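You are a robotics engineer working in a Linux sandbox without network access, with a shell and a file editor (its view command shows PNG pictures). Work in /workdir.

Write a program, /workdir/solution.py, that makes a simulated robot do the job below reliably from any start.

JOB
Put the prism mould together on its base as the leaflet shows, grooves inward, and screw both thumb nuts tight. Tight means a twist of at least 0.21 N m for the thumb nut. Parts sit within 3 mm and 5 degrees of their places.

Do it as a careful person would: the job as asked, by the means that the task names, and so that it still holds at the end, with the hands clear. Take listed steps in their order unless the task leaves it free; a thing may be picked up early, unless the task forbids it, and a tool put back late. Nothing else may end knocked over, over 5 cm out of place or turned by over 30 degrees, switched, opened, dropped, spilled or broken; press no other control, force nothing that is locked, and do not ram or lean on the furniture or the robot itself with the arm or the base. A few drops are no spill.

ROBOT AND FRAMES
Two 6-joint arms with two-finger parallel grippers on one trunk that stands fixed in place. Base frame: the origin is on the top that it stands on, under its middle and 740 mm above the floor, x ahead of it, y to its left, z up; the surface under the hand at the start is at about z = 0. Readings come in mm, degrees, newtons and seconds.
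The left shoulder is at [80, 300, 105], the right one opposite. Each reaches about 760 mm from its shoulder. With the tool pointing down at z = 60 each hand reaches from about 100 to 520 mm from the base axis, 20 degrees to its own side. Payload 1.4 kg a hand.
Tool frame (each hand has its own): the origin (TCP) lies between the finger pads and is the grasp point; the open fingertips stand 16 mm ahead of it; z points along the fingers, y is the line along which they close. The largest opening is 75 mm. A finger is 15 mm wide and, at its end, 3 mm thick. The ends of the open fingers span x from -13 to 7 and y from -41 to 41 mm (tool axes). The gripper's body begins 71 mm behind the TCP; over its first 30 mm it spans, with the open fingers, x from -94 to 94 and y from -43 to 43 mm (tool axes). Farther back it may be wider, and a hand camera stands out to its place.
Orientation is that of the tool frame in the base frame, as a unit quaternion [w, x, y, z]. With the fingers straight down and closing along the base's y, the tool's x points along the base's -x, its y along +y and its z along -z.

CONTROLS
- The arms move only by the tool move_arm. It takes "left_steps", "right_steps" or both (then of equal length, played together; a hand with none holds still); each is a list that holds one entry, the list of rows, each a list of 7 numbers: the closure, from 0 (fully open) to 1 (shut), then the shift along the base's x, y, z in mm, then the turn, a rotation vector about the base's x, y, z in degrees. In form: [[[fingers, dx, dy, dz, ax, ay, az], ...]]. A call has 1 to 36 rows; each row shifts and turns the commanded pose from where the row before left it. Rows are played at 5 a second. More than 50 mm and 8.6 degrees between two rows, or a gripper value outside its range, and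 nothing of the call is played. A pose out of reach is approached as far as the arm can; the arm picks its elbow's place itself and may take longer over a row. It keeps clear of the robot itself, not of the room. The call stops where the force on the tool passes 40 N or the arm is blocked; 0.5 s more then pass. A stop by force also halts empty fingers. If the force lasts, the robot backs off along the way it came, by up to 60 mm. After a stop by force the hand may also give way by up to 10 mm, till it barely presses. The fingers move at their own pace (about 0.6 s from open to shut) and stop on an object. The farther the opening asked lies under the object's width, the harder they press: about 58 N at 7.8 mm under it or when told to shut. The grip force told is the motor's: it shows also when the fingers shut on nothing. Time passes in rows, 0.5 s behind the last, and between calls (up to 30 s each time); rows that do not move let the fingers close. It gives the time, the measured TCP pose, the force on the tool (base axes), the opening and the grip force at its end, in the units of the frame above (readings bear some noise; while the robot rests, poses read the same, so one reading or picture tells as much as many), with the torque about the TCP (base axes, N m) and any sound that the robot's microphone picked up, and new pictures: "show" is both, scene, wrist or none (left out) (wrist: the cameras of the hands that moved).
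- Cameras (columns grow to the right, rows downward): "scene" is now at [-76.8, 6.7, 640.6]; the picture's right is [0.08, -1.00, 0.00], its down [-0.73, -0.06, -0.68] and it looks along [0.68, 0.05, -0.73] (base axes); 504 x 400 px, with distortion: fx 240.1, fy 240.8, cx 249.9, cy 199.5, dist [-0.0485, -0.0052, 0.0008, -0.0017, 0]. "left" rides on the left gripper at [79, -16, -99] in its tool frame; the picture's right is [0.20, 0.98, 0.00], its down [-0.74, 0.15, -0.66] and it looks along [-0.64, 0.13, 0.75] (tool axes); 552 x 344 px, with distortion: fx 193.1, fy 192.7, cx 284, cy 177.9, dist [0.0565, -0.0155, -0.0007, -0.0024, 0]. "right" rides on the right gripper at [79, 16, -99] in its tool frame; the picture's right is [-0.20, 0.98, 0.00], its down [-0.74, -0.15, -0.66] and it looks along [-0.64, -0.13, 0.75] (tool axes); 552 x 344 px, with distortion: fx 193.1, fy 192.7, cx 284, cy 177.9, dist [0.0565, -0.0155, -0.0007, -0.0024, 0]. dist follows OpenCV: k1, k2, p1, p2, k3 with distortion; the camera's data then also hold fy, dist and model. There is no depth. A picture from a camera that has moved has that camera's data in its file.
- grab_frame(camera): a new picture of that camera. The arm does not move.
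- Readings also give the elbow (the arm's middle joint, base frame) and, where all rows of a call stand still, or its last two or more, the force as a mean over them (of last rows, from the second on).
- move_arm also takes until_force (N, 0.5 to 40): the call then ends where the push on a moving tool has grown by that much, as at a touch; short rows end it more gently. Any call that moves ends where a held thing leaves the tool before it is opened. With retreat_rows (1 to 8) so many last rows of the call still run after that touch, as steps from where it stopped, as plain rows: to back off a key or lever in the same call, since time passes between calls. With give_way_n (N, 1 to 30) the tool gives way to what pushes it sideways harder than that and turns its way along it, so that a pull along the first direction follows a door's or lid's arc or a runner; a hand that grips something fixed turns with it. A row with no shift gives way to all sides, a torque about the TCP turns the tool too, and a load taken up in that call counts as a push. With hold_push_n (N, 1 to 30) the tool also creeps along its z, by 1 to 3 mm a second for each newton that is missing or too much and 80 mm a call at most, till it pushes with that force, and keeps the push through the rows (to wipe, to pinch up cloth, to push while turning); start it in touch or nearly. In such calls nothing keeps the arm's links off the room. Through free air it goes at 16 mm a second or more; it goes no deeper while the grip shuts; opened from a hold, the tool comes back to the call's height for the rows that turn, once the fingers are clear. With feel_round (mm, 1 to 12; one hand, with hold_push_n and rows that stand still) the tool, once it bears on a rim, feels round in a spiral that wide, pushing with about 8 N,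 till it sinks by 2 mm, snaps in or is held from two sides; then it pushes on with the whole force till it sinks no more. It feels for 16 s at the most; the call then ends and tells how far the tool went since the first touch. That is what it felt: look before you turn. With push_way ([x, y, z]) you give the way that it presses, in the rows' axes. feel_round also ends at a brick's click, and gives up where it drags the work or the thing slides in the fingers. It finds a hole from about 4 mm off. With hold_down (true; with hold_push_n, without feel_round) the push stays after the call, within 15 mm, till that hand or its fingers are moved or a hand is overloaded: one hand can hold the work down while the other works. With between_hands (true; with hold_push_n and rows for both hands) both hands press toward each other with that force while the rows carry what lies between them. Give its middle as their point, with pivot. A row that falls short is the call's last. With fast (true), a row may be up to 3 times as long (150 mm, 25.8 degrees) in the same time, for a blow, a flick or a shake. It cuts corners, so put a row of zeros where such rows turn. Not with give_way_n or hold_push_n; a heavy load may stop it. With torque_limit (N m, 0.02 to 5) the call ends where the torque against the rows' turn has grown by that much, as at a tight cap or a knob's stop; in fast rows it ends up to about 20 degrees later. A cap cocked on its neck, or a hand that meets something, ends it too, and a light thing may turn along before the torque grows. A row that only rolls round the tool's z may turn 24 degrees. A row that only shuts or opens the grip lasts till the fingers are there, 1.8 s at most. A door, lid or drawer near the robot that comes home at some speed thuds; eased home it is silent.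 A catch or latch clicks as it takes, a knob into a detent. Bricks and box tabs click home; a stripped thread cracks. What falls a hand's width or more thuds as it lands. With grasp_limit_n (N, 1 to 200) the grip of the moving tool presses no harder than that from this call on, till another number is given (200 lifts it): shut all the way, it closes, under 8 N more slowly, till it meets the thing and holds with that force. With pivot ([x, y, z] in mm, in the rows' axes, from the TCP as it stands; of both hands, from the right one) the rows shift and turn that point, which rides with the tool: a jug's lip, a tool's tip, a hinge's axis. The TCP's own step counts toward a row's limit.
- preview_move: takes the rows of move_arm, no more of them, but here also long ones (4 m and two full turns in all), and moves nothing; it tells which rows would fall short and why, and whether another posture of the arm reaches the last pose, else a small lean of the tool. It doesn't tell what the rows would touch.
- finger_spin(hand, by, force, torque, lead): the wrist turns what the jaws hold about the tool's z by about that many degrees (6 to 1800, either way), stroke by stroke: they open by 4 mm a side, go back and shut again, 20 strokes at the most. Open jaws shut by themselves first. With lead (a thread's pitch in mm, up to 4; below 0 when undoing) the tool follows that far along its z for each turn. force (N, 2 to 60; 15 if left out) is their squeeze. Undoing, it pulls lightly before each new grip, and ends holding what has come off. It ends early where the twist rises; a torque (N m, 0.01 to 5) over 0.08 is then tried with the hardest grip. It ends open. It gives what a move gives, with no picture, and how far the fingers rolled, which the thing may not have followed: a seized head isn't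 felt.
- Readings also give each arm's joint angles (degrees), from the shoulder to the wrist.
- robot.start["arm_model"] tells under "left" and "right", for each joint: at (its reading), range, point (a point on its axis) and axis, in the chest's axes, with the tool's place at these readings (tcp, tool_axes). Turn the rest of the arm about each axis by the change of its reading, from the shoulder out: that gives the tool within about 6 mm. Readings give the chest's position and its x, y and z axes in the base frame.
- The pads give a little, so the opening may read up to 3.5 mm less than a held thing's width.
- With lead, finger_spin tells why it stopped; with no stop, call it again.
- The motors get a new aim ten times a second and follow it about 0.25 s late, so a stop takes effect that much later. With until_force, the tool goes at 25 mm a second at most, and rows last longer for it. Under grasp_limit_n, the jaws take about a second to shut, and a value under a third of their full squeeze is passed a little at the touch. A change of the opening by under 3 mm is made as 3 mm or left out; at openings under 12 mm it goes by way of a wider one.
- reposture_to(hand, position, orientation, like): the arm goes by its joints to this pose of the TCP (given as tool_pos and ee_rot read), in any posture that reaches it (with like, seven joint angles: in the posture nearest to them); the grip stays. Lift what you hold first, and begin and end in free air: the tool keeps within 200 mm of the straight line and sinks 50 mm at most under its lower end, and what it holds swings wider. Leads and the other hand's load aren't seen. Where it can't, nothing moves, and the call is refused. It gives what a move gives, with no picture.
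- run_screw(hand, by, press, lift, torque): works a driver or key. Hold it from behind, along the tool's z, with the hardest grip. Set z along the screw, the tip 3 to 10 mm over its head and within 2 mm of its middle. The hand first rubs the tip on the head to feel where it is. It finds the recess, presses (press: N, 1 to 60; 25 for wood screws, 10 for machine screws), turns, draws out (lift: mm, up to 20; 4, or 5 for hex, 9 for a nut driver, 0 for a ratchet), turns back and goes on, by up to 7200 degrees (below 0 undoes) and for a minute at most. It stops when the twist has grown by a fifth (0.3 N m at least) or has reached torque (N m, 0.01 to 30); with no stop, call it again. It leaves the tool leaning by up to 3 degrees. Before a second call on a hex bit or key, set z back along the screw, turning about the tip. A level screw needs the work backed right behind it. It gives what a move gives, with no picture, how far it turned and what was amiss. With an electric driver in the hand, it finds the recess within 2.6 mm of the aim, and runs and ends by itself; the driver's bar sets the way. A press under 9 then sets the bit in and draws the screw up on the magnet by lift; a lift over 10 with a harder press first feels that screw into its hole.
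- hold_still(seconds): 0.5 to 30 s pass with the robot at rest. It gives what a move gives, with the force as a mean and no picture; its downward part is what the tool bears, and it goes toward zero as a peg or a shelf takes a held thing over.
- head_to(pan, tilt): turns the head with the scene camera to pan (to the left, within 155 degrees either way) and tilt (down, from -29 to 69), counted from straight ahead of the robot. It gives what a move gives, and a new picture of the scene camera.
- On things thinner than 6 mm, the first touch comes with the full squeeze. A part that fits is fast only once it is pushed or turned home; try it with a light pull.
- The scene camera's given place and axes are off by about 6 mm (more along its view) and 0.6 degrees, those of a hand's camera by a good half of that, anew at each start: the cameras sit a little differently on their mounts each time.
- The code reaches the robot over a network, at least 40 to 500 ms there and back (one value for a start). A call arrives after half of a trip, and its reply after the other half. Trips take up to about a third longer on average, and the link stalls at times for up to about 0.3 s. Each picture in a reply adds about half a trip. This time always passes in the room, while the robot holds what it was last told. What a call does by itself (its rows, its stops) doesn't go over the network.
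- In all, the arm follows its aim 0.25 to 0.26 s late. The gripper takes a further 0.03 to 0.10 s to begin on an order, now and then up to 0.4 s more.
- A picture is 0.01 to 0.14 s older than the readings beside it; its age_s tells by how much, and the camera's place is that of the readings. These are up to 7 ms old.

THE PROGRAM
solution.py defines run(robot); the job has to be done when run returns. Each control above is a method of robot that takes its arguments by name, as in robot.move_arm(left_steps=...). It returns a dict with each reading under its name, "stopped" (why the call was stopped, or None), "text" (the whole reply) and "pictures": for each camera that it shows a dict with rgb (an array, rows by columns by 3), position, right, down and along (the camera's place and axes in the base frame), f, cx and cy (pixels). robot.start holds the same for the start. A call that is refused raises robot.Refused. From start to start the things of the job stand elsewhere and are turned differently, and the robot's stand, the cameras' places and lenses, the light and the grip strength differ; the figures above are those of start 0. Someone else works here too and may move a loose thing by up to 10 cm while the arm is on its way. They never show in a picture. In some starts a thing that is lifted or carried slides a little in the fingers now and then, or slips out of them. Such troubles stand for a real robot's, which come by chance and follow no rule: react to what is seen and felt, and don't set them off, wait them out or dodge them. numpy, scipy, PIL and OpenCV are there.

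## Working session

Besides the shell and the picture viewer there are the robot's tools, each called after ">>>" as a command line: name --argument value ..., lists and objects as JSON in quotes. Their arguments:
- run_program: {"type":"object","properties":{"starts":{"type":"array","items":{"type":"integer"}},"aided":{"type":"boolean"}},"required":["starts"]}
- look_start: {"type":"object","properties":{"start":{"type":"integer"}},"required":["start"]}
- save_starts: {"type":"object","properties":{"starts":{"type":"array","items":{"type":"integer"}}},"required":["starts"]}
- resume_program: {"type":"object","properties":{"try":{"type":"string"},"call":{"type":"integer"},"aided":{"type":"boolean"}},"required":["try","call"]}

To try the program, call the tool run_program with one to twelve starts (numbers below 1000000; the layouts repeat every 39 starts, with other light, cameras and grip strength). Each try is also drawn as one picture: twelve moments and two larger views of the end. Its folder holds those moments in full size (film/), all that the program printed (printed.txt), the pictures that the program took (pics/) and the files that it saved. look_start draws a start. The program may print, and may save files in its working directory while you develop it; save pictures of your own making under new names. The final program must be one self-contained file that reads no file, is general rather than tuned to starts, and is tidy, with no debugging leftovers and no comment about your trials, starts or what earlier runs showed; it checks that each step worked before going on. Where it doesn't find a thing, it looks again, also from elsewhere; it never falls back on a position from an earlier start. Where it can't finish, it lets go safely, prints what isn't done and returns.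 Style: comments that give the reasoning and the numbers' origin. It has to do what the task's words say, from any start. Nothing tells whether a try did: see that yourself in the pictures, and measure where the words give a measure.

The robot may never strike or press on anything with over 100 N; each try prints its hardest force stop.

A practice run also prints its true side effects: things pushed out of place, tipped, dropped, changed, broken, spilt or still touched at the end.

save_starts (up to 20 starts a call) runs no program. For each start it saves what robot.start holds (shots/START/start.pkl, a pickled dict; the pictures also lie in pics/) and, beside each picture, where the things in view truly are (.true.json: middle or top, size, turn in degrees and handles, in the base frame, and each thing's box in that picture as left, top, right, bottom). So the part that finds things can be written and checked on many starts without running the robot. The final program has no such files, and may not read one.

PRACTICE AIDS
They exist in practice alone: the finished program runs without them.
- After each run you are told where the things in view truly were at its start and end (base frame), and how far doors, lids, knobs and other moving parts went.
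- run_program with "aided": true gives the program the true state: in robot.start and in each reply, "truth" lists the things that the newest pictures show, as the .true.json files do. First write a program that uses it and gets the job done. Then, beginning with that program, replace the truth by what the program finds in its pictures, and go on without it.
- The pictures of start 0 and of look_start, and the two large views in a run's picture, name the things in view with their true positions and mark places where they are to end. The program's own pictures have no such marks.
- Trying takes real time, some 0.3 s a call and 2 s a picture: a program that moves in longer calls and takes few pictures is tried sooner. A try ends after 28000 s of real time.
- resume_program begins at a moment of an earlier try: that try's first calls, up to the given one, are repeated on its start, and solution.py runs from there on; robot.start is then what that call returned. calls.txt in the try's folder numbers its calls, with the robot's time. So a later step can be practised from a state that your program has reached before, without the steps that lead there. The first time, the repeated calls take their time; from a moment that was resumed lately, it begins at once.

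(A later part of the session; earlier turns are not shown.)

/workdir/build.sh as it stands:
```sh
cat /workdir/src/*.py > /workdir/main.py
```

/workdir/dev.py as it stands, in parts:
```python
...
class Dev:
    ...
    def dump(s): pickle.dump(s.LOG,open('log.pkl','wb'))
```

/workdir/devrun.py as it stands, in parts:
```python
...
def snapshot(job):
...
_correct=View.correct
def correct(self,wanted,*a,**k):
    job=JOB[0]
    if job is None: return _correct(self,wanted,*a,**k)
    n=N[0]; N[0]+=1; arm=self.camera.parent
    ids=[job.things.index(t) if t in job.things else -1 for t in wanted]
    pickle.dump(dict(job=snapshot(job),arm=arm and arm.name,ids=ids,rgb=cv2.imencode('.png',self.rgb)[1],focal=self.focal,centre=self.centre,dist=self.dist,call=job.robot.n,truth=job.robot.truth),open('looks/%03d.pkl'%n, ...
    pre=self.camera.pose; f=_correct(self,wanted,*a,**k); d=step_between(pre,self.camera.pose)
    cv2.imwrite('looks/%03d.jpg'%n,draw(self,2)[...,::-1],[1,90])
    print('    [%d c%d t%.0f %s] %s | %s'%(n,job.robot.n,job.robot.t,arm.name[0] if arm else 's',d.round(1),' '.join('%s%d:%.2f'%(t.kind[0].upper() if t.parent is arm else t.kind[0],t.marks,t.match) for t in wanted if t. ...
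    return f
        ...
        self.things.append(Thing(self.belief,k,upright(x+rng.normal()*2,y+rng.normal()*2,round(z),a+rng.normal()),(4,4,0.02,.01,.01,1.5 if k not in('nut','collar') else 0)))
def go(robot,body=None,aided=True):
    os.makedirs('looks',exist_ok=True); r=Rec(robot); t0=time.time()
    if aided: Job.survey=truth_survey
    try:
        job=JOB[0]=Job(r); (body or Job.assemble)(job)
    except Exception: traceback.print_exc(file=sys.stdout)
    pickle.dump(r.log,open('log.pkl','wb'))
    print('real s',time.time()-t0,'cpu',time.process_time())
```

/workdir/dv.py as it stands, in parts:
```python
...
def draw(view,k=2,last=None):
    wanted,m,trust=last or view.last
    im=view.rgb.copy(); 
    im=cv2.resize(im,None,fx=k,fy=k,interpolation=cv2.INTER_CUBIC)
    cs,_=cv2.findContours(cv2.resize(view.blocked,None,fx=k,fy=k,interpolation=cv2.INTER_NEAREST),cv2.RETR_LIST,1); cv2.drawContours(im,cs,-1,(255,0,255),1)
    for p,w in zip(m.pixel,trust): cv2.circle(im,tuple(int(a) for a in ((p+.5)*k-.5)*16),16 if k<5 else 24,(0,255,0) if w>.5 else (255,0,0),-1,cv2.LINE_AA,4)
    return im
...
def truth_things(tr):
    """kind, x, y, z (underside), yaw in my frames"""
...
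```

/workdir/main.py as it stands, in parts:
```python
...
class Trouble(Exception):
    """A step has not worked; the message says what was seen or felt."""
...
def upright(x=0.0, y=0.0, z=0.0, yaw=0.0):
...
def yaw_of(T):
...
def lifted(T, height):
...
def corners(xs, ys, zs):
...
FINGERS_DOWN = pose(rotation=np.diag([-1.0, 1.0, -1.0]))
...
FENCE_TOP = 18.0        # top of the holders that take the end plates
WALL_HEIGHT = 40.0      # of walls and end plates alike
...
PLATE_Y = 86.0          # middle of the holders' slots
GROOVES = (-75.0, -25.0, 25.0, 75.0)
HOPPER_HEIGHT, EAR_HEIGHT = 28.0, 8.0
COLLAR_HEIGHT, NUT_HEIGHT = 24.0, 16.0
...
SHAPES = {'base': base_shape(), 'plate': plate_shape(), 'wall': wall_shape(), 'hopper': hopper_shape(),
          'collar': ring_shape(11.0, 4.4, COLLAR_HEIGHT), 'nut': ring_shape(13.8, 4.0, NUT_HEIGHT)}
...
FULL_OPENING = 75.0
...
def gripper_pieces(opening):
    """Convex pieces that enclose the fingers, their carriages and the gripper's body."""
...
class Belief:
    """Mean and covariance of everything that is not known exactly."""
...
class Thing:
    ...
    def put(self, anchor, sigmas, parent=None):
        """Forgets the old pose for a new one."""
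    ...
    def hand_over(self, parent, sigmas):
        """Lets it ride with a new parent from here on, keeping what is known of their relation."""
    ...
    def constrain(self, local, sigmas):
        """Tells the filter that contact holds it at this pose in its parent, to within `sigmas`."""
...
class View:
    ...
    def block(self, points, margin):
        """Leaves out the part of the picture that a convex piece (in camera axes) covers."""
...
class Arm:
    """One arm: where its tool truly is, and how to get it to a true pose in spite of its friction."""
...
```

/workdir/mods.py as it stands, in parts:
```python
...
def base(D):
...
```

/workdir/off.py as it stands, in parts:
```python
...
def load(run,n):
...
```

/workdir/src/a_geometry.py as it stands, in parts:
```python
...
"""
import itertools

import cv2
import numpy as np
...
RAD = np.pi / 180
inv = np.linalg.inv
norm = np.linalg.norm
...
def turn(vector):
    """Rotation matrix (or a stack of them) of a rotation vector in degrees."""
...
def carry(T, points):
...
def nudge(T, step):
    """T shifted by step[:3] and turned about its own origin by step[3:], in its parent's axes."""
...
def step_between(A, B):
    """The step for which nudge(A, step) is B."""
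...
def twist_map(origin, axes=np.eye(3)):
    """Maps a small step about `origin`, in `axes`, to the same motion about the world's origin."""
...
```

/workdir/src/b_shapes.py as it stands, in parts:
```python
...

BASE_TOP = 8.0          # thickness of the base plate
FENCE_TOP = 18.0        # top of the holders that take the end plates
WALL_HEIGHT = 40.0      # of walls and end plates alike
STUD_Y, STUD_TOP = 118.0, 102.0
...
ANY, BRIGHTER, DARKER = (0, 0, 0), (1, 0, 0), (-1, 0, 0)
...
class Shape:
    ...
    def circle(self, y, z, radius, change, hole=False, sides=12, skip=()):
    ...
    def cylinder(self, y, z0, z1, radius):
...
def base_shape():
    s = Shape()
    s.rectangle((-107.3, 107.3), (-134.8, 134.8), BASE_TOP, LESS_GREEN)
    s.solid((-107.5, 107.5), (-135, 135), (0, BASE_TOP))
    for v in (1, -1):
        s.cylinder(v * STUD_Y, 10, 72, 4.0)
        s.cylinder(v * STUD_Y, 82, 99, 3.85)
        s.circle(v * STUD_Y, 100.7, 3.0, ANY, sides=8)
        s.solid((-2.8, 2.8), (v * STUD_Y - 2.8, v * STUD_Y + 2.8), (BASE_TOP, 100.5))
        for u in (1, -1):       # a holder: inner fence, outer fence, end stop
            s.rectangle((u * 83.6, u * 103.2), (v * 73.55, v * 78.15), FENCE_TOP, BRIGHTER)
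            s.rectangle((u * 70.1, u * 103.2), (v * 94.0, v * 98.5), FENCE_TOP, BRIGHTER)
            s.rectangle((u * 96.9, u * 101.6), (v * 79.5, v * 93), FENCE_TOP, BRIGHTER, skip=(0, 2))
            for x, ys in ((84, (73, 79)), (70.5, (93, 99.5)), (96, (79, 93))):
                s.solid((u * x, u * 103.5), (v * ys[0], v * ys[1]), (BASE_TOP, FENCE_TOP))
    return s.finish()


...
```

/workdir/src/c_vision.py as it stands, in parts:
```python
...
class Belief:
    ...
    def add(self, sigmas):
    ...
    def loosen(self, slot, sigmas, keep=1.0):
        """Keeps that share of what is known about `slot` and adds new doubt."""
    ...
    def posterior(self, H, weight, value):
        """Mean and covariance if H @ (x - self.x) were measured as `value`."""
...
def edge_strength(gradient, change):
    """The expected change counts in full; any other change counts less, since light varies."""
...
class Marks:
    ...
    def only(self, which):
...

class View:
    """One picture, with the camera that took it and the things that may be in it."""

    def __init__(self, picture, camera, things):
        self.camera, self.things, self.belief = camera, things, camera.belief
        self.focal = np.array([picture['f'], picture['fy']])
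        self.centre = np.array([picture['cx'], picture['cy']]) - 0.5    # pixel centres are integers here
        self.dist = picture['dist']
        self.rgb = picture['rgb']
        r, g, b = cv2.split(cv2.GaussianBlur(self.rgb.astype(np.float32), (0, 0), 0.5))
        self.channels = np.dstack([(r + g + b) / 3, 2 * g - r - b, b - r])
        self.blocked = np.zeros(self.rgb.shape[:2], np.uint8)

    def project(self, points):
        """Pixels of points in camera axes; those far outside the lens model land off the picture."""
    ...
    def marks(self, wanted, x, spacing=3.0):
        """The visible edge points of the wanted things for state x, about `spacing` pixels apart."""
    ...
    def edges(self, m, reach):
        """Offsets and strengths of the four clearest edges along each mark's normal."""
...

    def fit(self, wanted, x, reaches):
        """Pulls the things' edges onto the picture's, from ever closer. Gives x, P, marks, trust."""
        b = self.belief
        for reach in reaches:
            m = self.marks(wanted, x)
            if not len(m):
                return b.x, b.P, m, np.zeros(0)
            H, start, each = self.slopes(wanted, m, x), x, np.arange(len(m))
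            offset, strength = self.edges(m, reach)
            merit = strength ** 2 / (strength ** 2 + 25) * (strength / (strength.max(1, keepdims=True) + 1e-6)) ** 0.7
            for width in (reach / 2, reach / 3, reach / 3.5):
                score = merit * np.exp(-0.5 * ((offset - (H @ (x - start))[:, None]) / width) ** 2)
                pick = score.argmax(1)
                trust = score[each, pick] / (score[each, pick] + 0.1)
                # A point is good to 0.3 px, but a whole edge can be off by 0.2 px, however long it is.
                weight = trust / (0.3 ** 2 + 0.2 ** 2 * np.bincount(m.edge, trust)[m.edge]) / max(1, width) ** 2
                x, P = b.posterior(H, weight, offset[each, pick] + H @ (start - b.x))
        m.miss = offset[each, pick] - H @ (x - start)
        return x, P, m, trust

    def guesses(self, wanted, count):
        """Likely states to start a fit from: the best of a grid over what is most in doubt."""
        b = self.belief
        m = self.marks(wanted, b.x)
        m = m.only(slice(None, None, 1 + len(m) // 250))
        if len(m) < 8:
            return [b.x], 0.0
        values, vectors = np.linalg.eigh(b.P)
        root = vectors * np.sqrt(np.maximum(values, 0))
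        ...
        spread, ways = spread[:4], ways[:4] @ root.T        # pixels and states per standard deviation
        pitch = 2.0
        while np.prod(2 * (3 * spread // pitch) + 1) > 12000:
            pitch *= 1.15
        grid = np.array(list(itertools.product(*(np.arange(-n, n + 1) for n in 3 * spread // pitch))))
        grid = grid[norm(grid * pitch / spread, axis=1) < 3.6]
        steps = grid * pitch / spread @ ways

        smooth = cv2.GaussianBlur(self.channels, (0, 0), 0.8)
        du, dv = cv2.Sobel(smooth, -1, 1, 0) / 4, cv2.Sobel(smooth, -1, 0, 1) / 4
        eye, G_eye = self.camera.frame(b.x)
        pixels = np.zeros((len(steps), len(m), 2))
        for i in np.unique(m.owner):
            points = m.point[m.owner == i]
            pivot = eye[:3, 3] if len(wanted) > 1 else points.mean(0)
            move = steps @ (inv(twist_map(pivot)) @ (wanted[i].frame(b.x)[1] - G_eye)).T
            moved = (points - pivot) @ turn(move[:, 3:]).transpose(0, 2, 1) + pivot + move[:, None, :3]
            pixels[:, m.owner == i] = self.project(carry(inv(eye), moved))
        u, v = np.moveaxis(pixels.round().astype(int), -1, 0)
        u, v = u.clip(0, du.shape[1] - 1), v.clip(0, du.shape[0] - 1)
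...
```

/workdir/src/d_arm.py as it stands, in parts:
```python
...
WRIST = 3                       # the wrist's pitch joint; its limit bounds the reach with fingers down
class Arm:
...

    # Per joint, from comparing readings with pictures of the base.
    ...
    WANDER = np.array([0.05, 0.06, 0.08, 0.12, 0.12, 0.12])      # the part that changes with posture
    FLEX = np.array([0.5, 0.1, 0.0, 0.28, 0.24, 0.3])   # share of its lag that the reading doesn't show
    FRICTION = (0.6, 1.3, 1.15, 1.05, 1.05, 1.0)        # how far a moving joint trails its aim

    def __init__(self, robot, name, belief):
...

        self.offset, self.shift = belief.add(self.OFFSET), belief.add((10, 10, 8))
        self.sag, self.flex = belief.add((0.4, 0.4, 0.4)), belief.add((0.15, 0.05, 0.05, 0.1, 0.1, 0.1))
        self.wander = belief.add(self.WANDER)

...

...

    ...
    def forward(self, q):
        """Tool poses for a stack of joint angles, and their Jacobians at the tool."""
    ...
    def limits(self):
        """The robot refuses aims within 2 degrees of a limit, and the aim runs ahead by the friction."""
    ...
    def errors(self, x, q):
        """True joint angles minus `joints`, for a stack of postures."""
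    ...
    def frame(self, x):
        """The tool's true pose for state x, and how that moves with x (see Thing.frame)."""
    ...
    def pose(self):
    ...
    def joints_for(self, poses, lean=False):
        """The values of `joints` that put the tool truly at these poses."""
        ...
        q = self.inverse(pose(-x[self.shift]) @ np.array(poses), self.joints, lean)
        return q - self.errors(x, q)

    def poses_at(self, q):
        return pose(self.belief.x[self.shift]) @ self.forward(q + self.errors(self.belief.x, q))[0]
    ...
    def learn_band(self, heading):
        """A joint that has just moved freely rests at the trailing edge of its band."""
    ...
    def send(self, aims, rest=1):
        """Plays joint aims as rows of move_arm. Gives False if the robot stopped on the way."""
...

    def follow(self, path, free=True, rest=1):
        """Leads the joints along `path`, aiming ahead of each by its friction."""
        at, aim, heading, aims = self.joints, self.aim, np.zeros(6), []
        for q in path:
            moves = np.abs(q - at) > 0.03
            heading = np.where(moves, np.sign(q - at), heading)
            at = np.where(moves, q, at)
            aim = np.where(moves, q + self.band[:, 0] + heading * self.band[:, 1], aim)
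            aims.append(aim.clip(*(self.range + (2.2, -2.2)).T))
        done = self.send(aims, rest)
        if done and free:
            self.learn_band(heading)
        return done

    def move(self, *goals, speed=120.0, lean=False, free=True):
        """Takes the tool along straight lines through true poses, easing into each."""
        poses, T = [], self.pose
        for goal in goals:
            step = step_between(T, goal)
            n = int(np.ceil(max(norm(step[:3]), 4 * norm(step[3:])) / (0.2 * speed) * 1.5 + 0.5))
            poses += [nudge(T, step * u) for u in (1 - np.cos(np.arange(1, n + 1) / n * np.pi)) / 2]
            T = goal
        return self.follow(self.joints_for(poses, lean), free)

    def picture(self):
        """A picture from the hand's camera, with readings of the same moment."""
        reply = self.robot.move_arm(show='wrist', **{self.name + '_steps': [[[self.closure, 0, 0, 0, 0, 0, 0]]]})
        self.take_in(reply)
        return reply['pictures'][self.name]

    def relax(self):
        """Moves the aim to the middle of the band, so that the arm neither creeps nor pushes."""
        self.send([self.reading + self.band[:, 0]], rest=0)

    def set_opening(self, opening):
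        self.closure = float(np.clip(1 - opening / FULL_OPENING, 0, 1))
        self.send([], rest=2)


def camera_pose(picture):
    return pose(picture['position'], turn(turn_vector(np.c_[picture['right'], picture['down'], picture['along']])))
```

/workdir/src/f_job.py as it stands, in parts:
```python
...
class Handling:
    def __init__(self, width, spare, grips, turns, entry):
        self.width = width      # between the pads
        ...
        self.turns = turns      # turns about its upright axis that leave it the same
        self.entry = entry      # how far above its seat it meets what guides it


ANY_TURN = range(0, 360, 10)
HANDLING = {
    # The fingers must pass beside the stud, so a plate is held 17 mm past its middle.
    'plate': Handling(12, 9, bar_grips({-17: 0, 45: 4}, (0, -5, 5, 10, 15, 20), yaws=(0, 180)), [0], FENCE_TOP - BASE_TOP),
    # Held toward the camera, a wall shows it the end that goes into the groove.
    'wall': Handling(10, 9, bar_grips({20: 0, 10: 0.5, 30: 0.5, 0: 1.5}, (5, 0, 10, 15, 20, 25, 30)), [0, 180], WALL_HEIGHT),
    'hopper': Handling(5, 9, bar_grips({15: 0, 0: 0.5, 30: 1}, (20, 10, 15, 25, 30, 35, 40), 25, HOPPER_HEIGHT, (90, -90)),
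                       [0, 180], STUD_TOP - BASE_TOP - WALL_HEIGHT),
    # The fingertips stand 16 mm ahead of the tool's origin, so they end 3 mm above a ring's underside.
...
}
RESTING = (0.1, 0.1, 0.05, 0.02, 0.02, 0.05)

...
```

```bash
cd /workdir && python - <<'E'
import re
def sub(f,a,b,n=1):
    s=open(f).read(); assert s.count(a)>=1,(f,a); open(f,'w').write(s.replace(a,b))
f='src/b_shapes.py'
sub(f,"BASE_TOP = 8.0          #","BASE_TOP = 10.0         #")
sub(f,"FENCE_TOP = 18.0","FENCE_TOP = 20.0")
sub(f,"s.cylinder(v * STUD_Y, 10, 72, 4.0)","s.cylinder(v * STUD_Y, 12, 74, 4.0)")
sub(f,"s.cylinder(v * STUD_Y, 82, 99, 3.85)","s.cylinder(v * STUD_Y, 84, 100.5, 3.85)")
sub(f,"s.circle(v * STUD_Y, 100.7, 3.0, ANY, sides=8)","s.circle(v * STUD_Y, 102.4, 3.0, ANY, sides=8)")
sub(f,"(BASE_TOP, 100.5))","(BASE_TOP, STUD_TOP))")

f='src/c_vision.py'
s=open(f).read()
a=s.index("    def fit(self, wanted, x, reaches):"); b=s.index("    def guesses(")
s=s[:a]+'''    def fit(self, wanted, x, reaches):
        """Pulls the things' edges onto the picture's, from ever closer, starting at state x."""
        b = self.belief
        for reach in reaches:
            m = self.marks(wanted, x)
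            if not len(m):
                return Fit(b.x, b.P, m, np.zeros(0), 0.0)
            H, start, each = self.slopes(wanted, m, x), x, np.arange(len(m))
            offset, strength = self.edges(m, reach)
            merit = strength ** 2 / (strength ** 2 + 25) * (strength / (strength.max(1, keepdims=True) + 1e-6)) ** 0.7
            for width in (reach / 2, reach / 3, reach / 3.5):
                score = merit * np.exp(-0.5 * ((offset - (H @ (x - start))[:, None]) / width) ** 2)
                pick = score.argmax(1)
                trust = score[each, pick] / (score[each, pick] + 0.1)
                # A point is good to 0.3 px, but a whole edge can be off by 0.2 px, however long it is.
                weight = trust / (0.3 ** 2 + 0.2 ** 2 * np.bincount(m.edge, trust)[m.edge]) / max(1, width) ** 2
                value = offset[each, pick] + H @ (start - b.x)
                x, P = b.posterior(H, weight, value)
        moved = H @ (x - b.x)
        surprise = moved * weight @ (value - moved)     # the squared distance from the belief, in its sigmas
        return Fit(x, P, m, trust, (trust - 0.3).sum() - 0.25 * surprise)

'''+s[b:]
a=s.index("    def guesses(")
s=s[:a]+'''    def guesses(self, thing, count):
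        """States to start a fit from: the best of a grid over what is most in doubt. Also that doubt in pixels."""
        b = self.belief
        m = self.marks([thing], b.x)
        m = m.only(slice(None, None, 1 + len(m) // 250))
        if len(m) < 8:
            return [b.x], 0.0
        values, vectors = np.linalg.eigh(b.P)
        root = vectors * np.sqrt(np.maximum(values, 0))
        slopes = self.slopes([thing], m, b.x) @ root
        ways = np.linalg.svd(slopes, full_matrices=False)[2][:4]
        # Sliding along a bar moves only a few marks, so the spread is taken from those that move most.
        spread = np.percentile(np.abs(slopes @ ways.T), 92, axis=0) + 1e-6
        if spread.max() < 1.2:
            return [b.x], spread.max()
        pitch = 2.0
        while np.prod(2 * (3 * spread // pitch) + 1) > 12000:
            pitch *= 1.15
        grid = np.array(list(itertools.product(*(np.arange(-n, n + 1) for n in 3 * spread // pitch))))
        grid = grid[norm(grid * pitch / spread, axis=1) < 3.6]
        steps = grid * pitch / spread @ ways @ root.T

        eye, G_eye = self.camera.frame(b.x)
        pivot = m.point.mean(0)
        move = steps @ (inv(twist_map(pivot)) @ (thing.frame(b.x)[1] - G_eye)).T
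        moved = (m.point - pivot) @ turn(move[:, 3:]).transpose(0, 2, 1) + pivot + move[:, None, :3]
        u, v = np.moveaxis(self.project(carry(inv(eye), moved)).round().astype(int), -1, 0)
        u, v = u.clip(0, self.rgb.shape[1] - 1), v.clip(0, self.rgb.shape[0] - 1)
        sector = np.round(np.arctan2(m.normal[:, 1], m.normal[:, 0]) / (np.pi / 8)) % 16
        groups, group = np.unique(np.c_[np.where(m.change.any(1), sector, sector % 8), m.change], axis=0, return_inverse=True)
        score = np.zeros(len(steps))
        for k, key in enumerate(groups):
            near = cv2.GaussianBlur(self.clear_edges(*key), (0, 0), 0.7 * pitch)
            score += near[v[:, group.ravel() == k], u[:, group.ravel() == k]].sum(1)
        chosen = []
        for _ in range(count):
            chosen.append(score.argmax())
            score[np.abs(grid - grid[chosen[-1]]).max(1) < 2.5] = -1
        return [b.x + steps[k] for k in dict.fromkeys(chosen)], spread.max()

    def clear_edges(self, sector, *change):
        """A map, 0 to 1, of the edges whose normal points into that sixteenth of the circle."""
        if (sector, change) not in self.maps:
            c, s = np.float32([np.cos(sector * np.pi / 8), np.sin(sector * np.pi / 8)])
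            across, along = c * self.du + s * self.dv, c * self.dv - s * self.du
            clear = np.maximum(edge_strength(across, np.float32(change)) - norm(along, axis=2), 0)
            self.maps[sector, change] = cv2.dilate(clear ** 2 / (clear ** 2 + 50) * (1 - self.blocked), np.ones((3, 3)))
        return self.maps[sector, change]

    def best_fit(self, thing):
        starts, doubt = self.guesses(thing, 5)
        reaches = (8, 5, 3, 2) if doubt > 12 else (5, 3, 2) if doubt > 1.2 else (3, 2)
        return max((self.fit([thing], x, reaches) for x in starts), key=lambda fit: fit.score)

    def correct(self, wanted, jolts=None, enough=0.45):
        """Corrects the belief by those of the wanted things whose edges are found; gives these.

        `jolts` tells, for things that may have been pushed or have slid, by how much that might be.
        """
        b, found = self.belief, []
        x, P = b.x.copy(), b.P.copy()
        # Which edge is which gets settled thing by thing, best seen first; then all count together.
        counts = np.bincount(self.marks(wanted, x).owner, minlength=len(wanted))
        for thing, count in sorted(zip(wanted, counts), key=lambda item: -item[1] * (1 + (item[0].kind == 'base'))):
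            thing.marks, thing.match = count, 0.0
            if count < 12:
                continue
            fit, jolt = self.best_fit(thing), np.zeros(6)
            if jolts and thing in jolts:
                calm = b.P.copy()
                b.loosen(thing.slot, jolts[thing])
                other, b.P = self.best_fit(thing), calm
                if other.score > fit.score + 2:
                    fit, jolt = other, jolts[thing]
                    print('      jolt', thing.kind, fit.x[thing.slot] - b.x[thing.slot])
            thing.marks, thing.match = len(fit.marks), fit.trust.sum() / max(len(fit.marks), 1)
            if thing.marks >= 12 and thing.match > enough:
                found.append(thing)
                b.x, b.P = fit.x.copy(), fit.P.copy()
                P[thing.slot, thing.slot] += np.diag(np.square(jolt))
        start, b.x, b.P = b.x, x, P
        if found:
            b.x, b.P = self.fit(found, start, (2.5, 2))[:2]
        return found
'''
s=s.replace('''        self.blocked = np.zeros(self.rgb.shape[:2], np.uint8)
''','''        smooth = cv2.GaussianBlur(self.channels, (0, 0), 0.8)
        self.du, self.dv = cv2.Sobel(smooth, -1, 1, 0) / 4, cv2.Sobel(smooth, -1, 0, 1) / 4
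        self.blocked, self.maps = np.zeros(self.rgb.shape[:2], np.uint8), {}
''')
s=s.replace('''class View:''','''Fit = namedtuple('Fit', 'x P marks trust score')


class View:''')
open(f,'w').write(s)
sub('src/a_geometry.py',"import itertools\n","import itertools\nfrom collections import namedtuple\n")

f='src/d_arm.py'
sub(f,"FLEX = np.array([0.5, 0.1, 0.0, 0.28, 0.24, 0.3])   #","FLEX = np.array([0.47, 0.08, 0.02, 0.11, 0.08, 0.11])        #")
sub(f,"belief.add((0.15, 0.05, 0.05, 0.1, 0.1, 0.1))","belief.add((0.05, 0.02, 0.02, 0.03, 0.03, 0.03))")
sub(f,"FRICTION = (0.6, 1.3, 1.15, 1.05, 1.05, 1.0) ","FRICTION = (0.6, 1.6, 1.15, 0.9, 1.05, 0.7)  ")
sub(f,'''        return q - self.errors(x, q)

    def poses_at''','''        q[:, 5] = (q[:, 5] + 180) % 360 - 180
        return q - self.errors(x, q)

    def poses_at''')
s=open(f).read()
a=s.index("    def follow("); b=s.index("    def picture(")
s=s[:a]+'''    def follow(self, path, free=True, rest=1):
        """Leads the joints along `path`, aiming ahead of each by its friction. `free`: it touches nothing."""
        at, aim, heading, aims = self.joints, self.aim, np.zeros(6), []
        for q in path:
            moves = np.abs(q - at) > 0.02
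            heading = np.where(moves, np.sign(q - at), heading)
            at = np.where(moves, q, at)
            aim = np.where(moves, q + self.band[:, 0] + heading * self.band[:, 1], aim)
            aims.append(aim.clip(*(self.range + (2.2, -2.2)).T))
        done = self.send(aims, rest)
        if done and free:
            self.learn_band(heading)
        return done

    def line(self, start, goal, speed):
        """Joint angles along a straight line between two true poses."""
        step = step_between(start, goal)
        return self.joints_for([nudge(start, step * u) for u in easing(max(norm(step[:3]), 4 * norm(step[3:])), speed)], True)

    def swing(self, start, goal, speed):
        """Joint angles between two true poses, each joint turning evenly, so none passes its limit."""
        a, b = self.joints_for([start, goal], True)
        return a + np.outer(easing(np.max(np.abs(b - a) * (6, 6, 6, 4, 4, 4)), speed), b - a)

    def move(self, goal, speed=100.0, free=True):
        return self.follow(self.line(self.pose, goal, speed), free)

    def inch(self, goal, point, reach, tolerance=0.0, free=True):
        """A short move that brings `point` (tool axes) sideways exactly to where `goal` puts it.

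        Friction makes every joint that is set moving stop about 0.1 degrees off, so only those are
        moved that gain more than they risk. `reach` is how far the load sticks out from the point.
        Gives False, without moving, if it is there within `tolerance` or can get no nearer.
        """
        wanted = self.joints_for([goal], True)[0] - self.joints
        (T,), (J,) = self.forward(self.joints)
        J = np.vstack([J[:3] + np.cross(J[3:].T, T[:3, :3] @ point).T * RAD, J[3:]])
        J *= np.array([1, 1, 0.4, 0.6, 0.6, 0.1 + reach * RAD])[:, None]
        best, lowest = np.zeros(6), norm(J @ wanted) ** 2
        if lowest < tolerance ** 2:
            return False
        for chosen in map(np.array, itertools.product((False, True), repeat=6)):
            step = np.zeros(6)
            step[chosen] = np.linalg.lstsq(J[:, chosen], J @ wanted, rcond=None)[0]
            onward = step * (self.aim - self.joints - self.band[:, 0]) > 0
            cost = norm(J @ (wanted - step)) ** 2 + norm(J * chosen * np.where(onward, 0.05, 0.1)) ** 2
            if cost < lowest and self.joints[WRIST] + step[WRIST] < max(self.limits()[WRIST, 1], self.joints[WRIST] + 0.01):
                best, lowest = step, cost
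        if best.any():
            self.follow(self.joints + np.outer(easing(norm(J @ best) / 0.4, 25), best), free)
        return best.any()

'''+s[b:]
s+='''

def easing(length, speed):
    """Shares of a way, one for each row of 0.2 s, that start and end gently."""
    n = int(np.ceil(length / (0.2 * speed) * 1.5 + 0.01))
    return (1 - np.cos(np.arange(1, n + 1) / n * np.pi)) / 2
'''
open(f,'w').write(s)
E
python - <<'E'
import pickle,numpy as np
s=pickle.load(open('/workdir/shots/0/start.pkl','rb')); print(s['arm_model']['left']['range'])
E
```

```text
[[-148.0, 173.0], [-88.0, 118.0], [0.0, 0.0], [2.0, 175.0], [-88.0, 88.0], [2.0, 178.0], [-118.0, 118.0]]
```

```bash
cd /workdir && python - <<'E'
f='src/f_job.py'
s=open(f).read()
a=s.index("RESTING = (")
s=s[:a]+'''
# What may have happened to a thing since it was last seen (see View.correct).
PUSHED = (6, 6, 0, 0, 0, 3)             # on the table
SLID = (4, 0.1, 4, 0.3, 4, 0.3)         # between the pads, in tool axes
SHIFTED = (4, 2, 3, 1.5, 2, 1)          # on the base


# ---------------------------------------------------------------------------- the job

class Job:
    def __init__(self, robot):
        self.robot, self.belief, self.things = robot, Belief(), []
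        self.left, self.right = self.arms = [Arm(robot, name, self.belief) for name in ('left', 'right')]
        self.placed, self.out = {}, set(self.arms)      # parts by step; arms that are not parked
        for arm in self.arms:
            View(robot.start['pictures'][arm.name], arm.camera, []).correct([arm.fingers])

    def parts(self, kind):
        return [thing for thing in self.things if thing.kind == kind]

    # ---- seeing

    def view(self, arm):
        view = View(arm.picture(), arm.camera, self.things)
        for piece in gripper_pieces(arm.opening):
            view.block(carry(inv(arm.camera.local), piece), 3)
        return view

    def look(self, arm, jolts=None):
        """Takes a picture with this hand and corrects the belief; gives the things that it showed."""
        for thing in self.things:
            if thing.parent is None:
                self.belief.loosen(thing.slot, (0.05, 0.05, 0, 0, 0, 0.02))
        near = [thing for thing in self.things if norm(thing.pose[:2, 3] - arm.pose[:2, 3]) < 160
                or self.base in (thing, thing.parent) and norm(self.base.pose[:2, 3] - arm.pose[:2, 3]) < 200]
        if arm.opening > FULL_OPENING - 0.6 and arm.closure == 0:
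            near.append(arm.fingers)
        return self.view(arm).correct(near, jolts)

    def see(self, arm, jolts):
        """A look that has to show all these things."""
        found = self.look(arm, jolts)
        for thing in jolts:
            if thing not in found:
                raise Trouble(f'the {thing.kind} is not where it was expected')

    # ---- keeping clear

    def clearance(self, arm, poses, opening, without=None, load=None):
        """Distance, at each tool pose, between the hand (with its load) and the other parts' edges."""
        housing = carry(arm.camera.local, corners((-21, 21), (-21, 21), (-25, 0)))
        pieces = gripper_pieces(opening) + [housing]
        if load:
            pieces += [carry(load.local, corners(*box.T)) for box in load.shape.boxes]
        hulls = [np.unique(ConvexHull(piece).equations.round(3), axis=0) for piece in pieces]
        others = [thing for thing in self.things if thing not in (without, load)]
        points = np.vstack([np.zeros((0, 3))] + [carry(thing.pose, thing.shape.point[::2]) for thing in others])
        radii = np.concatenate([[]] + [np.abs(thing.shape.radius[::2]) for thing in others])
        result = []
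        for T in poses:
            near = norm(points - T[:3, 3], axis=1) < 190
            local = carry(inv(T), points[near])
            result.append(min(((local @ hull[:, :3].T + hull[:, 3]).max(1) - radii[near]).min(initial=99) for hull in hulls))
        return np.array(result)

    def travel(self, arm, goal):
        """Goes up, across and down to `goal`, as low as leaves 15 mm of room on the way across."""
        start = arm.pose
        for height in np.arange(max(start[2, 3], goal[2, 3]), 260, 10):
            a, b = lifted(start, height - start[2, 3]), lifted(goal, height - goal[2, 3])
            across = arm.swing(a, b, 200)
            if self.clearance(arm, arm.poses_at(across), arm.opening, load=arm.held).min() > 15:
                break
        self.out.add(arm)
        arm.follow([*arm.line(start, a, 100), *across, *arm.line(b, goal, 100)])

    def park(self, *arms):
        """Swings the hands out to their own sides, where they hide nothing and are in no one's way."""
        for arm in arms:
            if arm in self.out:
                outward = pose(arm.points[0] * (1, 1, 0)) @ upright(yaw=45 * arm.side)
                self.travel(arm, outward @ upright(215, 0, 135) @ FINGERS_DOWN)
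                self.out.remove(arm)

    def other(self, arm):
        return self.right if arm is self.left else self.left

    # ---- choosing a grip

    def strain(self, arm, part, poses, rise, opening):
        """Cost of working at each tool pose: joints near their limits, the hand near other things."""
        poses = np.array(poses)
        room = np.minimum(arm.room(poses), arm.room(lifted(poses, rise)))
        cost = np.maximum(4 - room, 0) + 10 * np.maximum(-room, 0)
        gap = self.clearance(arm, poses[room > -6], opening, without=part)
        cost[room > -6] += 0.5 * np.maximum(6 - gap, 0) + 5 * np.maximum(1.5 - gap, 0)
        return cost + np.abs(arm.joints_for(poses)[:, 5]) / 100

    def choose(self, arm, part, goal, rise):
        """The grip, and the turns of the part and of its goal, with which both ends are easiest."""
        how, costs = HANDLING[part.kind], []
        for T, up, spare in ((part.pose, 45, how.spare), (goal, rise, 3)):
            poses = [T @ upright(yaw=yaw) @ hold for hold, _ in how.grips for yaw in how.turns]
            costs.append(self.strain(arm, part, poses, up, how.width + 2 * spare).reshape(len(how.grips), -1))
        total = costs[0].min(1) + costs[1].min(1) + [cost for _, cost in how.grips]
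        k = total.argmin()
        print('choose', arm.name, part.kind, k, costs[0][k].min(), costs[1][k].min())
        return Plan(total[k], arm, how.grips[k][0], how.turns[costs[0][k].argmin()], how.turns[costs[1][k].argmin()])

    # ---- picking up

    def pick(self, part, plan):
        how, arm, hold = HANDLING[part.kind], plan.arm, plan.hold
        part.anchor = part.anchor @ upright(yaw=plan.pick_turn)
        over = part.shape.boxes[:, 1, 2].max() - hold[2, 3] + 16       # puts the fingertips level with its top
        self.park(self.other(arm))
        arm.closure = 0.0
        self.travel(arm, lifted(part.pose @ hold, over + 35))
        self.see(arm, {part: PUSHED})
        arm.closure = 1 - (how.width + 2 * how.spare) / FULL_OPENING
        arm.move(lifted(part.pose @ hold, over + 6), speed=60)
        self.see(arm, {part: PUSHED})
        arm.move(part.pose @ hold, speed=50)
        for _ in range(5):
            if not arm.inch(part.pose @ hold, np.zeros(3), 40, tolerance=0.7):
                break
        print('  grasp miss', step_between(arm.pose, part.pose @ hold))
        arm.relax()
        self.see(arm, {part: PUSHED})
        arm.set_opening(0)
        print('  closed', arm.opening, arm.reply[arm.name + '_grip_force'])
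        if not how.width - 4 < arm.opening < how.width + 2:
            raise Trouble(f'the fingers closed to {arm.opening:.0f} mm on the {part.kind}')
        # The pads centre it and square it up; along them it stays as it stood.
        part.hand_over(arm, (0.4, 3, 0.3, 2, 0.3, 2))
        part.constrain(inv(hold), (99, 0.3, 99, 0.6, 99, 0.4))
        arm.held = part
        arm.band_doubt[:, 0, 0] += 1
        arm.move(lifted(arm.pose, 25), speed=50)
        self.see(arm, {part: SLID})
        print('  held', step_between(inv(hold), part.local), arm.reply[arm.name + '_force'])

    # ---- putting down

    def heights(self, part, goal):
        """How far the two ends of the part's underside are above their places."""
        ends = np.outer((1, -1), HANDLING[part.kind].end)
        return (carry(part.pose, ends) - carry(goal, ends))[:, 2]

    def over(self, arm, goal, height):
        """The tool pose that has the held part at `height` above its goal."""
        return lifted(goal, height) @ inv(arm.held.local)

    def line_up(self, arm, goal, height, tolerance=0.45):
        """Inches the held part to `height` above its goal; gives how far that shifted it."""
        part, before = arm.held, arm.held.pose
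        for _ in range(8):
            if not arm.inch(self.over(arm, goal, height), part.local[:3, 3], norm(HANDLING[part.kind].end), tolerance):
                break
            print('     inch', step_between(lifted(goal, height), part.pose))
        return norm(step_between(before, part.pose)[:3])

    def insert(self, arm, part, seat):
        """Lowers the held part into its seat, a function that gives its pose on the base."""
        how = HANDLING[part.kind]
        jolts = {self.base: PUSHED, part: SLID}

        def goal():
            return self.base.pose @ seat()

        aside = upright(15, -12 * np.sign(seat()[1, 3])) if part.kind == 'plate' else np.eye(4)
        self.travel(arm, self.over(arm, self.base.pose @ aside @ seat(), how.entry + 28))
        self.belief.loosen(part.slot, (0.3, 0.1, 0.3, 0.2, 0.3, 0.1))
        self.see(arm, jolts)
        arm.move(self.over(arm, goal(), how.entry + 11), speed=40)
        for attempt in range(4):
            for _ in range(4):
                self.see(arm, jolts)
                print('  align', step_between(lifted(goal(), how.entry), part.pose))
                if self.line_up(arm, goal(), how.entry + 3.5) < 1.5:
                    break
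            arm.inch(self.over(arm, goal(), how.entry - 4), part.local[:3, 3], norm(how.end), free=False)
            print('  touch', step_between(lifted(goal(), how.entry), part.pose))
            arm.inch(self.over(arm, goal(), how.entry - 13), part.local[:3, 3], norm(how.end), free=False)
            self.belief.loosen(self.base.slot, (0.3, 0.3, 0, 0, 0, 0.1))
            self.belief.loosen(part.slot, (0.3, 0.1, 0.3, 0.3, 0.5, 0.2))
            self.see(arm, jolts)
            print('  entered', self.heights(part, goal()) - how.entry, step_between(goal(), part.pose), arm.reply[arm.name + '_force'])
            if self.heights(part, goal()).max() < how.entry - 4.5:
                break
            arm.move(self.over(arm, goal(), how.entry + 11), speed=40, free=False)
        else:
            raise Trouble(f'the {part.kind} does not go in')
        for depth in (4, 10, 18):
            arm.move(self.over(arm, goal(), -depth), speed=40, free=False)
            print('  down', self.heights(part, goal()), step_between(goal(), part.pose), arm.reply[arm.name + '_force'])
            if self.heights(part, goal()).max() < 2:
                break
        self.belief.loosen(self.base.slot, (0.5, 0.5, 0, 0, 0, 0.2))
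        self.let_go(arm, self.base)
        part.constrain(seat(), (1, 1, 1, 0.5, 0.5, 0.5))
        self.see(arm, {self.base: PUSHED, part: SHIFTED})
        print('  placed', step_between(seat(), part.local), part.match)

    def let_go(self, arm, onto):
        part = arm.held
        arm.band[:, 0] = 0
        arm.relax()
        part.hand_over(onto, (0.5, 0.5, 0.5, 0.5, 0.5, 0.3))
        arm.held = None
        arm.set_opening(HANDLING[part.kind].width + 8)
        arm.band_doubt[:, 0, 0] += 0.3
        arm.move(lifted(arm.pose, 35), speed=50)

    def set_down(self, arm, spot):
        """Stands the held part on the table."""
        part = arm.held
        self.travel(arm, self.over(arm, spot, 25))
        self.see(arm, {part: SLID})
        arm.move(self.over(arm, spot, 5), speed=40)
        arm.move(self.over(arm, spot, -3), speed=20, free=False)
        print('  set down', step_between(spot, part.pose))
        self.let_go(arm, None)
        part.put(upright(*part.pose[:2, 3], spot[2, 3], yaw_of(part.pose)), (2, 2, 0.02, 0.01, 0.01, 1))

    # ---- the steps

    def seat(self, step):
        """Where the part of this step belongs, in the base's frame."""
        kind, where = step
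        if kind == 'plate':         # its grooves, on its -y side, face the middle
            return upright(0, where * PLATE_Y, BASE_TOP, 90 - 90 * where)
        if kind == 'wall':          # between the grooves' floors, as the plates truly stand in their holders
            a, b = (carry(self.placed['plate', side].local, (where * side, -2, 0)) for side in (1, -1))
            return upright(*(a + b)[:2] / 2, BASE_TOP, np.arctan2(a[1] - b[1], a[0] - b[0]) / RAD)
        below = {'hopper': 0, 'collar': EAR_HEIGHT, 'nut': EAR_HEIGHT + COLLAR_HEIGHT}[kind]
        return upright(0, where * STUD_Y, BASE_TOP + WALL_HEIGHT + below)

    def fetch(self, step):
        """Picks up a part for this step with a hand that can also put it in; gives the plan."""
        kind, _ = step
        goal, rise = self.base.pose @ self.seat(step), HANDLING[kind].entry + 12
        loose = [part for part in self.parts(kind) if part not in self.placed.values()]
        part = min(loose, key=lambda part: norm(part.pose[:2, 3] - goal[:2, 3]))
        plan = min((self.choose(arm, part, goal, rise) for arm in self.arms), key=lambda plan: plan.cost)
        if plan.cost > 12:      # neither hand reaches both the part and its seat: pass it on by way of the table
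            spot = upright(105, -30)
            giver = self.left if part.pose[1, 3] > 0 else self.right
            plan = self.choose(giver, part, spot, 30)
            self.pick(part, plan)
            self.set_down(giver, spot @ upright(yaw=plan.seat_turn))
            plan = self.choose(self.other(giver), part, goal, rise)
        self.pick(part, plan)
        return part, plan

    def do(self, step):
        print('STEP', step)
        part, plan = self.fetch(step)
        if part.kind == 'nut':
            self.screw_on(plan.arm, part, lambda: self.seat(step) @ upright(yaw=plan.seat_turn))
        else:
            self.insert(plan.arm, part, lambda: self.seat(step) @ upright(yaw=plan.seat_turn))
        self.placed[step] = part

    def assemble(self):
        if not self.things:
            self.survey()
            self.base = self.parts('base')[0]
            for arm in (self.right, self.left):
                self.park(self.other(arm))
                self.travel(arm, lifted(self.base.pose @ upright(-30, 60 * arm.side) @ FINGERS_DOWN, 135))
                self.see(arm, {self.base: PUSHED})
        for step in STEPS:
            if step not in self.placed:
                self.do(step)
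        self.park(*self.arms)


Plan = namedtuple('Plan', 'cost arm hold pick_turn seat_turn')
STEPS = [('plate', 1), ('plate', -1), *(('wall', x) for x in GROOVES[::-1]), ('hopper', 0),
         ('collar', -1), ('collar', 1), ('nut', -1), ('nut', 1)]


def run(robot):
    Job(robot).assemble()
'''
s=s.replace('''    def __init__(self, width, spare, grips, turns, entry):''','''    def __init__(self, width, spare, grips, turns, entry, end=(0, 0, 0)):''')
s=s.replace('''meets what guides it
''','''meets what guides it
        self.end = end          # one of the two points of its underside that have to go in
''')
s=s.replace("[0], FENCE_TOP - BASE_TOP),","[0], FENCE_TOP - BASE_TOP, (95, 0, 0)),")
s=s.replace("[0, 180], WALL_HEIGHT),","[0, 180], WALL_HEIGHT, (83, 0, 0)),")
s=s.replace("[0, 180], STUD_TOP - BASE_TOP - WALL_HEIGHT),","[0, 180], STUD_TOP - BASE_TOP - WALL_HEIGHT, (0, STUD_Y, 0)),")
open(f,'w').write(s)

f='devrun.py'
s=open(f).read()
s=s.replace("pre=self.camera.pose; f=_correct(self,wanted,*a,**k); d=step_between(pre,self.camera.pose)","pre=self.camera.pose; f=_correct(self,wanted,*a,**k); d=step_between(pre,self.camera.pose); self.last=lastfit(self,wanted)")
s=s.replace("ids=ids,","ids=ids,jolts={job.things.index(t):j for t,j in ((a and a[0]) or {}).items()},")
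s=s.replace('''def go(robot,body=None,aided=True):''','''_do=Job.do
def do(self,step):
    pickle.dump(dict(job=snapshot(self),call=self.robot.n),open('looks/step_%s_%s.pkl'%step,'wb')); print('CALL',self.robot.n,'t',self.robot.t)
    _do(self,step)
    tr=[t for t in truth_things(self.robot.truth or []) if t[0] in ('base',step[0])]
    print('   truth',tr)
Job.do=do
def go(robot,body=None,aided=True,resume=None):''')
s=s.replace('''        job=JOB[0]=Job(r); (body''','''        if resume:
            d=pickle.load(open(resume,'rb')); job=pickle.loads(d['job']); job.robot=r; r.n=d['call']
            for t in job.things: t.shape=SHAPES[t.kind]
            for a in job.arms: a.robot=r
        else: job=Job(r)
        JOB[0]=job; (body''')
open(f,'w').write(s)
open('dv.py','a').write('''def lastfit(view,wanted):
    m=view.marks(wanted,view.belief.x)
    if not len(m): return wanted,m,np.zeros(0)
    o,s=view.edges(m,2); merit=s**2/(s**2+25)*(s/(s.max(1,keepdims=True)+1e-6))**.7
    sc=(merit*np.exp(-.5*(o/.6)**2)).max(1)
    return wanted,m,sc/(sc+.1)
''')
E
sed -i 's/wanted,m,trust=last or view.last/wanted,m,trust=last or view.last/' dv.py; sh build.sh; cat > t5.py <<'E'
from off import *
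import time
for n in (0,24,25,28,29,43):
    job,arm,v,wanted,d=load('runs/008_start0',n)
    p=job.parts('plate')[1]; t=time.time()
    f=v.correct(wanted,{p:SLID if p.parent is arm else PUSHED}); print(n,p.pose[:3,3],yaw_of(p.pose),[(t.kind,int(t.marks),round(float(t.match),2)) for t in wanted if t.marks],time.time()-t)
E
python t5.py
```

```text
0 [ 238.82 -277.91    4.  ] -90.12853466294403 [('base', 387, 0.86), ('wall', 147, 0.78), ('wall', 131, 0.85), ('wall', 98, 0.86), ('wall', 61, 0.64), ('plate', 100, 0.89), ('hopper', 28, 0.89), ('fingers', 102, 0.87)] 1.807007074356079
      jolt plate [-0.2  -7.37  0.   -0.    0.    0.37]
24 [ 237.85 -282.72    4.  ] -89.80920814749878 [('base', 348, 0.85), ('wall', 8, 0.0), ('wall', 13, 0.44), ('wall', 39, 0.66), ('wall', 57, 0.66), ('plate', 221, 0.88), ('plate', 74, 0.87), ('hopper', 358, 0.52), ('collar', 47, 0.88), ('collar', 52, 0.89), ('nut', 55, 0.77), ('nut', 33, 0.68), ('fingers', 102, 0.87)] 1.6030418872833252
      jolt plate [ -3.4  -14.41   0.     0.     0.     0.59]
25 [ 238.03 -278.44    4.  ] -89.7898845194285 [('base', 59, 0.66), ('plate', 124, 0.86), ('hopper', 604, 0.88), ('collar', 39, 0.84), ('collar', 50, 0.85), ('nut', 70, 0.64), ('fingers', 102, 0.86)] 1.7938776016235352
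      jolt plate [11.68 -0.07  0.58  0.27 -0.04  0.05]
28 [ 234.82 -275.75   19.54] -89.8306791255035 [('base', 44, 0.66), ('plate', 80, 0.88), ('hopper', 547, 0.89), ('collar', 60, 0.88), ('nut', 80, 0.68)] 0.803480863571167
      jolt plate [10.68 -0.09  1.24  0.2  -0.79 -0.26]
29 [345.72 -30.2   37.05] 179.18858001562532 [('base', 192, 0.78), ('plate', 136, 0.85), ('plate', 80, 0.88)] 1.816307783126831
      jolt plate [-11.57  -0.94   1.08   0.04  -0.27   0.42]
43 [319.93 -42.42   9.97] 179.1914073978235 [('base', 191, 0.81), ('plate', 177, 0.87), ('plate', 105, 0.87)] 0.6918346881866455
```

>>> run_program --starts '[0]' --aided true

```text
start 0: the program ran to its end; ended at 524 s after 313 calls; force stops 0; side effects: mould hopper is still touched; picture: runs/009_start0/film.png
truly, at the start (base frame, mm): prism mould base middle [336.0, 44.0, 51.0], turned -91.0 degrees; mould wall middle [290.0, 326.0, 24.0], turned -90.0 degrees; mould wall middle [340.0, 334.0, 24.0], turned -90.0 degrees; mould wall middle [390.0, 326.0, 24.0], turned -90.0 degrees; mould wall middle [440.0, 334.0, 24.0], turned -90.0 degrees; grooved end plate middle [240.0, 330.0, 24.0], turned 0.0 degrees; grooved end plate middle [238.0, -280.0, 24.0], turned 0.0 degrees; filling hopper middle [398.0, -280.0, 18.0], turned -90.0 degrees; spacer collar middle [283.0, -180.0, 16.0], turned -90.0 degrees; spacer collar middle [283.0, -245.0, 16.0], turned -90.0 degrees; thumb nut middle [283.0, -315.0, 12.0], turned -90.0 degrees; thumb nut middle [283.0, -380.0, 12.0], turned -90.0 degrees; wall tray middle [345.0, 330.0, 6.0], turned -90.0 degrees; hopper tray middle [345.0, -280.0, 6.0], turned -90.0 degrees; prism mould leaflet middle [606.0, 36.0, 133.0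], turned -90.0 degrees
truly, at the end (base frame, mm): prism mould base middle [336.0, 44.0, 51.0], turned -91.0 degrees; mould wall middle [361.0, 44.0, 30.0], turned 89.0 degrees; mould wall middle [311.0, 45.0, 30.0], turned 89.0 degrees; mould wall middle [411.0, 43.0, 30.0], turned 88.0 degrees; mould wall middle [261.0, 45.0, 30.0], turned 89.0 degrees; grooved end plate middle [338.0, 130.0, 30.0], turned 89.0 degrees; grooved end plate middle [334.0, -42.0, 30.0], turned -91.0 degrees; filling hopper middle [336.0, 48.0, 124.0], turned -90.0 degrees; spacer collar middle [283.0, -180.0, 16.0], turned -90.0 degrees; spacer collar middle [283.0, -245.0, 16.0], turned -90.0 degrees; wall tray middle [345.0, 330.0, 6.0], turned -90.0 degrees; prism mould leaflet middle [606.0, 36.0, 133.0], turned -90.0 degrees; hopper tray middle [345.0, -280.0, 6.0], turned -90.0 degrees
truly, parts that move: chest of test sheets this monday drawer slides from 0 (shut) to 260 (open) mm: 0 at the start, 0 to 0 on the way, 0 at the end
0.79 w172:0.80 W87:0.79 p279:0.80 p59:0.78
  entered [-13.94 -13.63] [ 0.51 -0.42 26.22  0.11  0.49  0.24] [0.8, 0.3, -3.5]
  down [-3.58 -3.75] [ 0.26 -0.85 -3.67 -0.06  0.34  0.18] [1.8, -0.3, -2.4]
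      jolt wall [-0.18 -2.05 -4.79 -0.49  2.05 -0.34]
    [63 c295 t482 l] [-0.   0.1 -0.3  0.1 -0.   0. ] | b185:0.84 w165:0.68 w122:0.70 w175:0.76 w80:0.82 p284:0.83 p56:0.85
  placed [ 0.01 -2.53 -6.93 -0.61  2.06 -0.2 ] 0.81787027124
   truth [('base', 336.0, 44.0, 0.0, -1.0), ('wall', 361.0, 44.0, 10.0, 89.0), ('wall', 311.0, 45.0, 10.0, 89.0), ('wall', 411.0, 43.0, 10.0, 88.0), ('wall', 261.0, 45.0, 10.0, 89.0)]
CALL 295 t 482.1
STEP ('hopper', 0)
choose left hopper 0 1093.298028629077 2.18368824772411
choose right hopper 21 0.9284099588322234 2.099968075523652
    [64 c299 t500 r] [ 1.4  1.9  1.1  0.4 -0.5 -0. ] | h524:0.88 c24:0.90 c55:0.88 n75:0.81 F102:0.84
    [65 c301 t503 r] [ 0.1  0.4  0.3  0.1 -0.1  0. ] | h579:0.89 c42:0.87 c57:0.89 n85:0.80
  grasp miss [-0.07 -0.22  1.04  0.47  0.07  0.18]
    [66 c306 t509 r] [ 0.1 -0.2  0.5 -0.  -0.1 -0.1] | h560:0.87 c43:0.86 c59:0.89 n90:0.81
  closed 4.7 58.3
    [67 c309 t514 r] [ 0.4  0.1 -0.1  0.  -0.1  0. ] | H541:0.87 c39:0.84 c55:0.88 n75:0.78
  held [-0.37  0.07 -0.12 -0.31 -0.52 -0.2 ] [0.0, 0.0, -6.0]
      jolt hopper [ 1.33  0.03  3.9  -0.06  0.93 -0.05]
      jolt base [ 2.16  4.13 -0.    0.   -0.    1.17]
    [68 c311 t521 r] [ 0.4  0.3 -1.2 -0.   0.   0. ] | b70:0.74 w75:0.69 w42:0.56 w38:0.43 w66:0.75 p101:0.64 p77:0.19 H544:0.86
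    [69 c313 t524 r] [ 0.4  0.5  0.3 -0.1 -0.2  0.6] | w72:0.74 w67:0.69 w52:0.59 w63:0.72 p110:0.77 p32:0.34 H544:0.86
Traceback (most recent call last):
  File "/workdir/devrun.py", line 59, in go
    JOB[0]=job; (body or Job.assemble)(job)
                ~~~~~~~~~~~~~~~~~~~~~~^^^^^
  File "/workdir/main.py", line 1144, in assemble
    self.do(step)
    ~~~~~~~^^^^^^
  File "/workdir/devrun.py", line 46, in do
    _do(self,step)
    ~~~^^^^^^^^^^^
  File "/workdir/main.py", line 1131, in do
    self.insert(plan.arm, part, lambda: self.seat(step) @ upright(yaw=plan.seat_turn))
    ~~~~~~~~~~~^^^^^^^^^^^^^^^^^^^^^^^^^^^^^^^^^^^^^^^^^^^^^^^^^^^^^^^^^^^^^^^^^^^^^^^
  File "/workdir/main.py", line 1047, in insert
    self.see(arm, jolts)
    ~~~~~~~~^^^^^^^^^^^^
  File "/workdir/main.py", line 914, in see
    raise Trouble(f'the {thing.kind} is not where it was expected')
main.Trouble: the base is not where it was expected
real s 794.5429604053497 cpu 65.278723871
```

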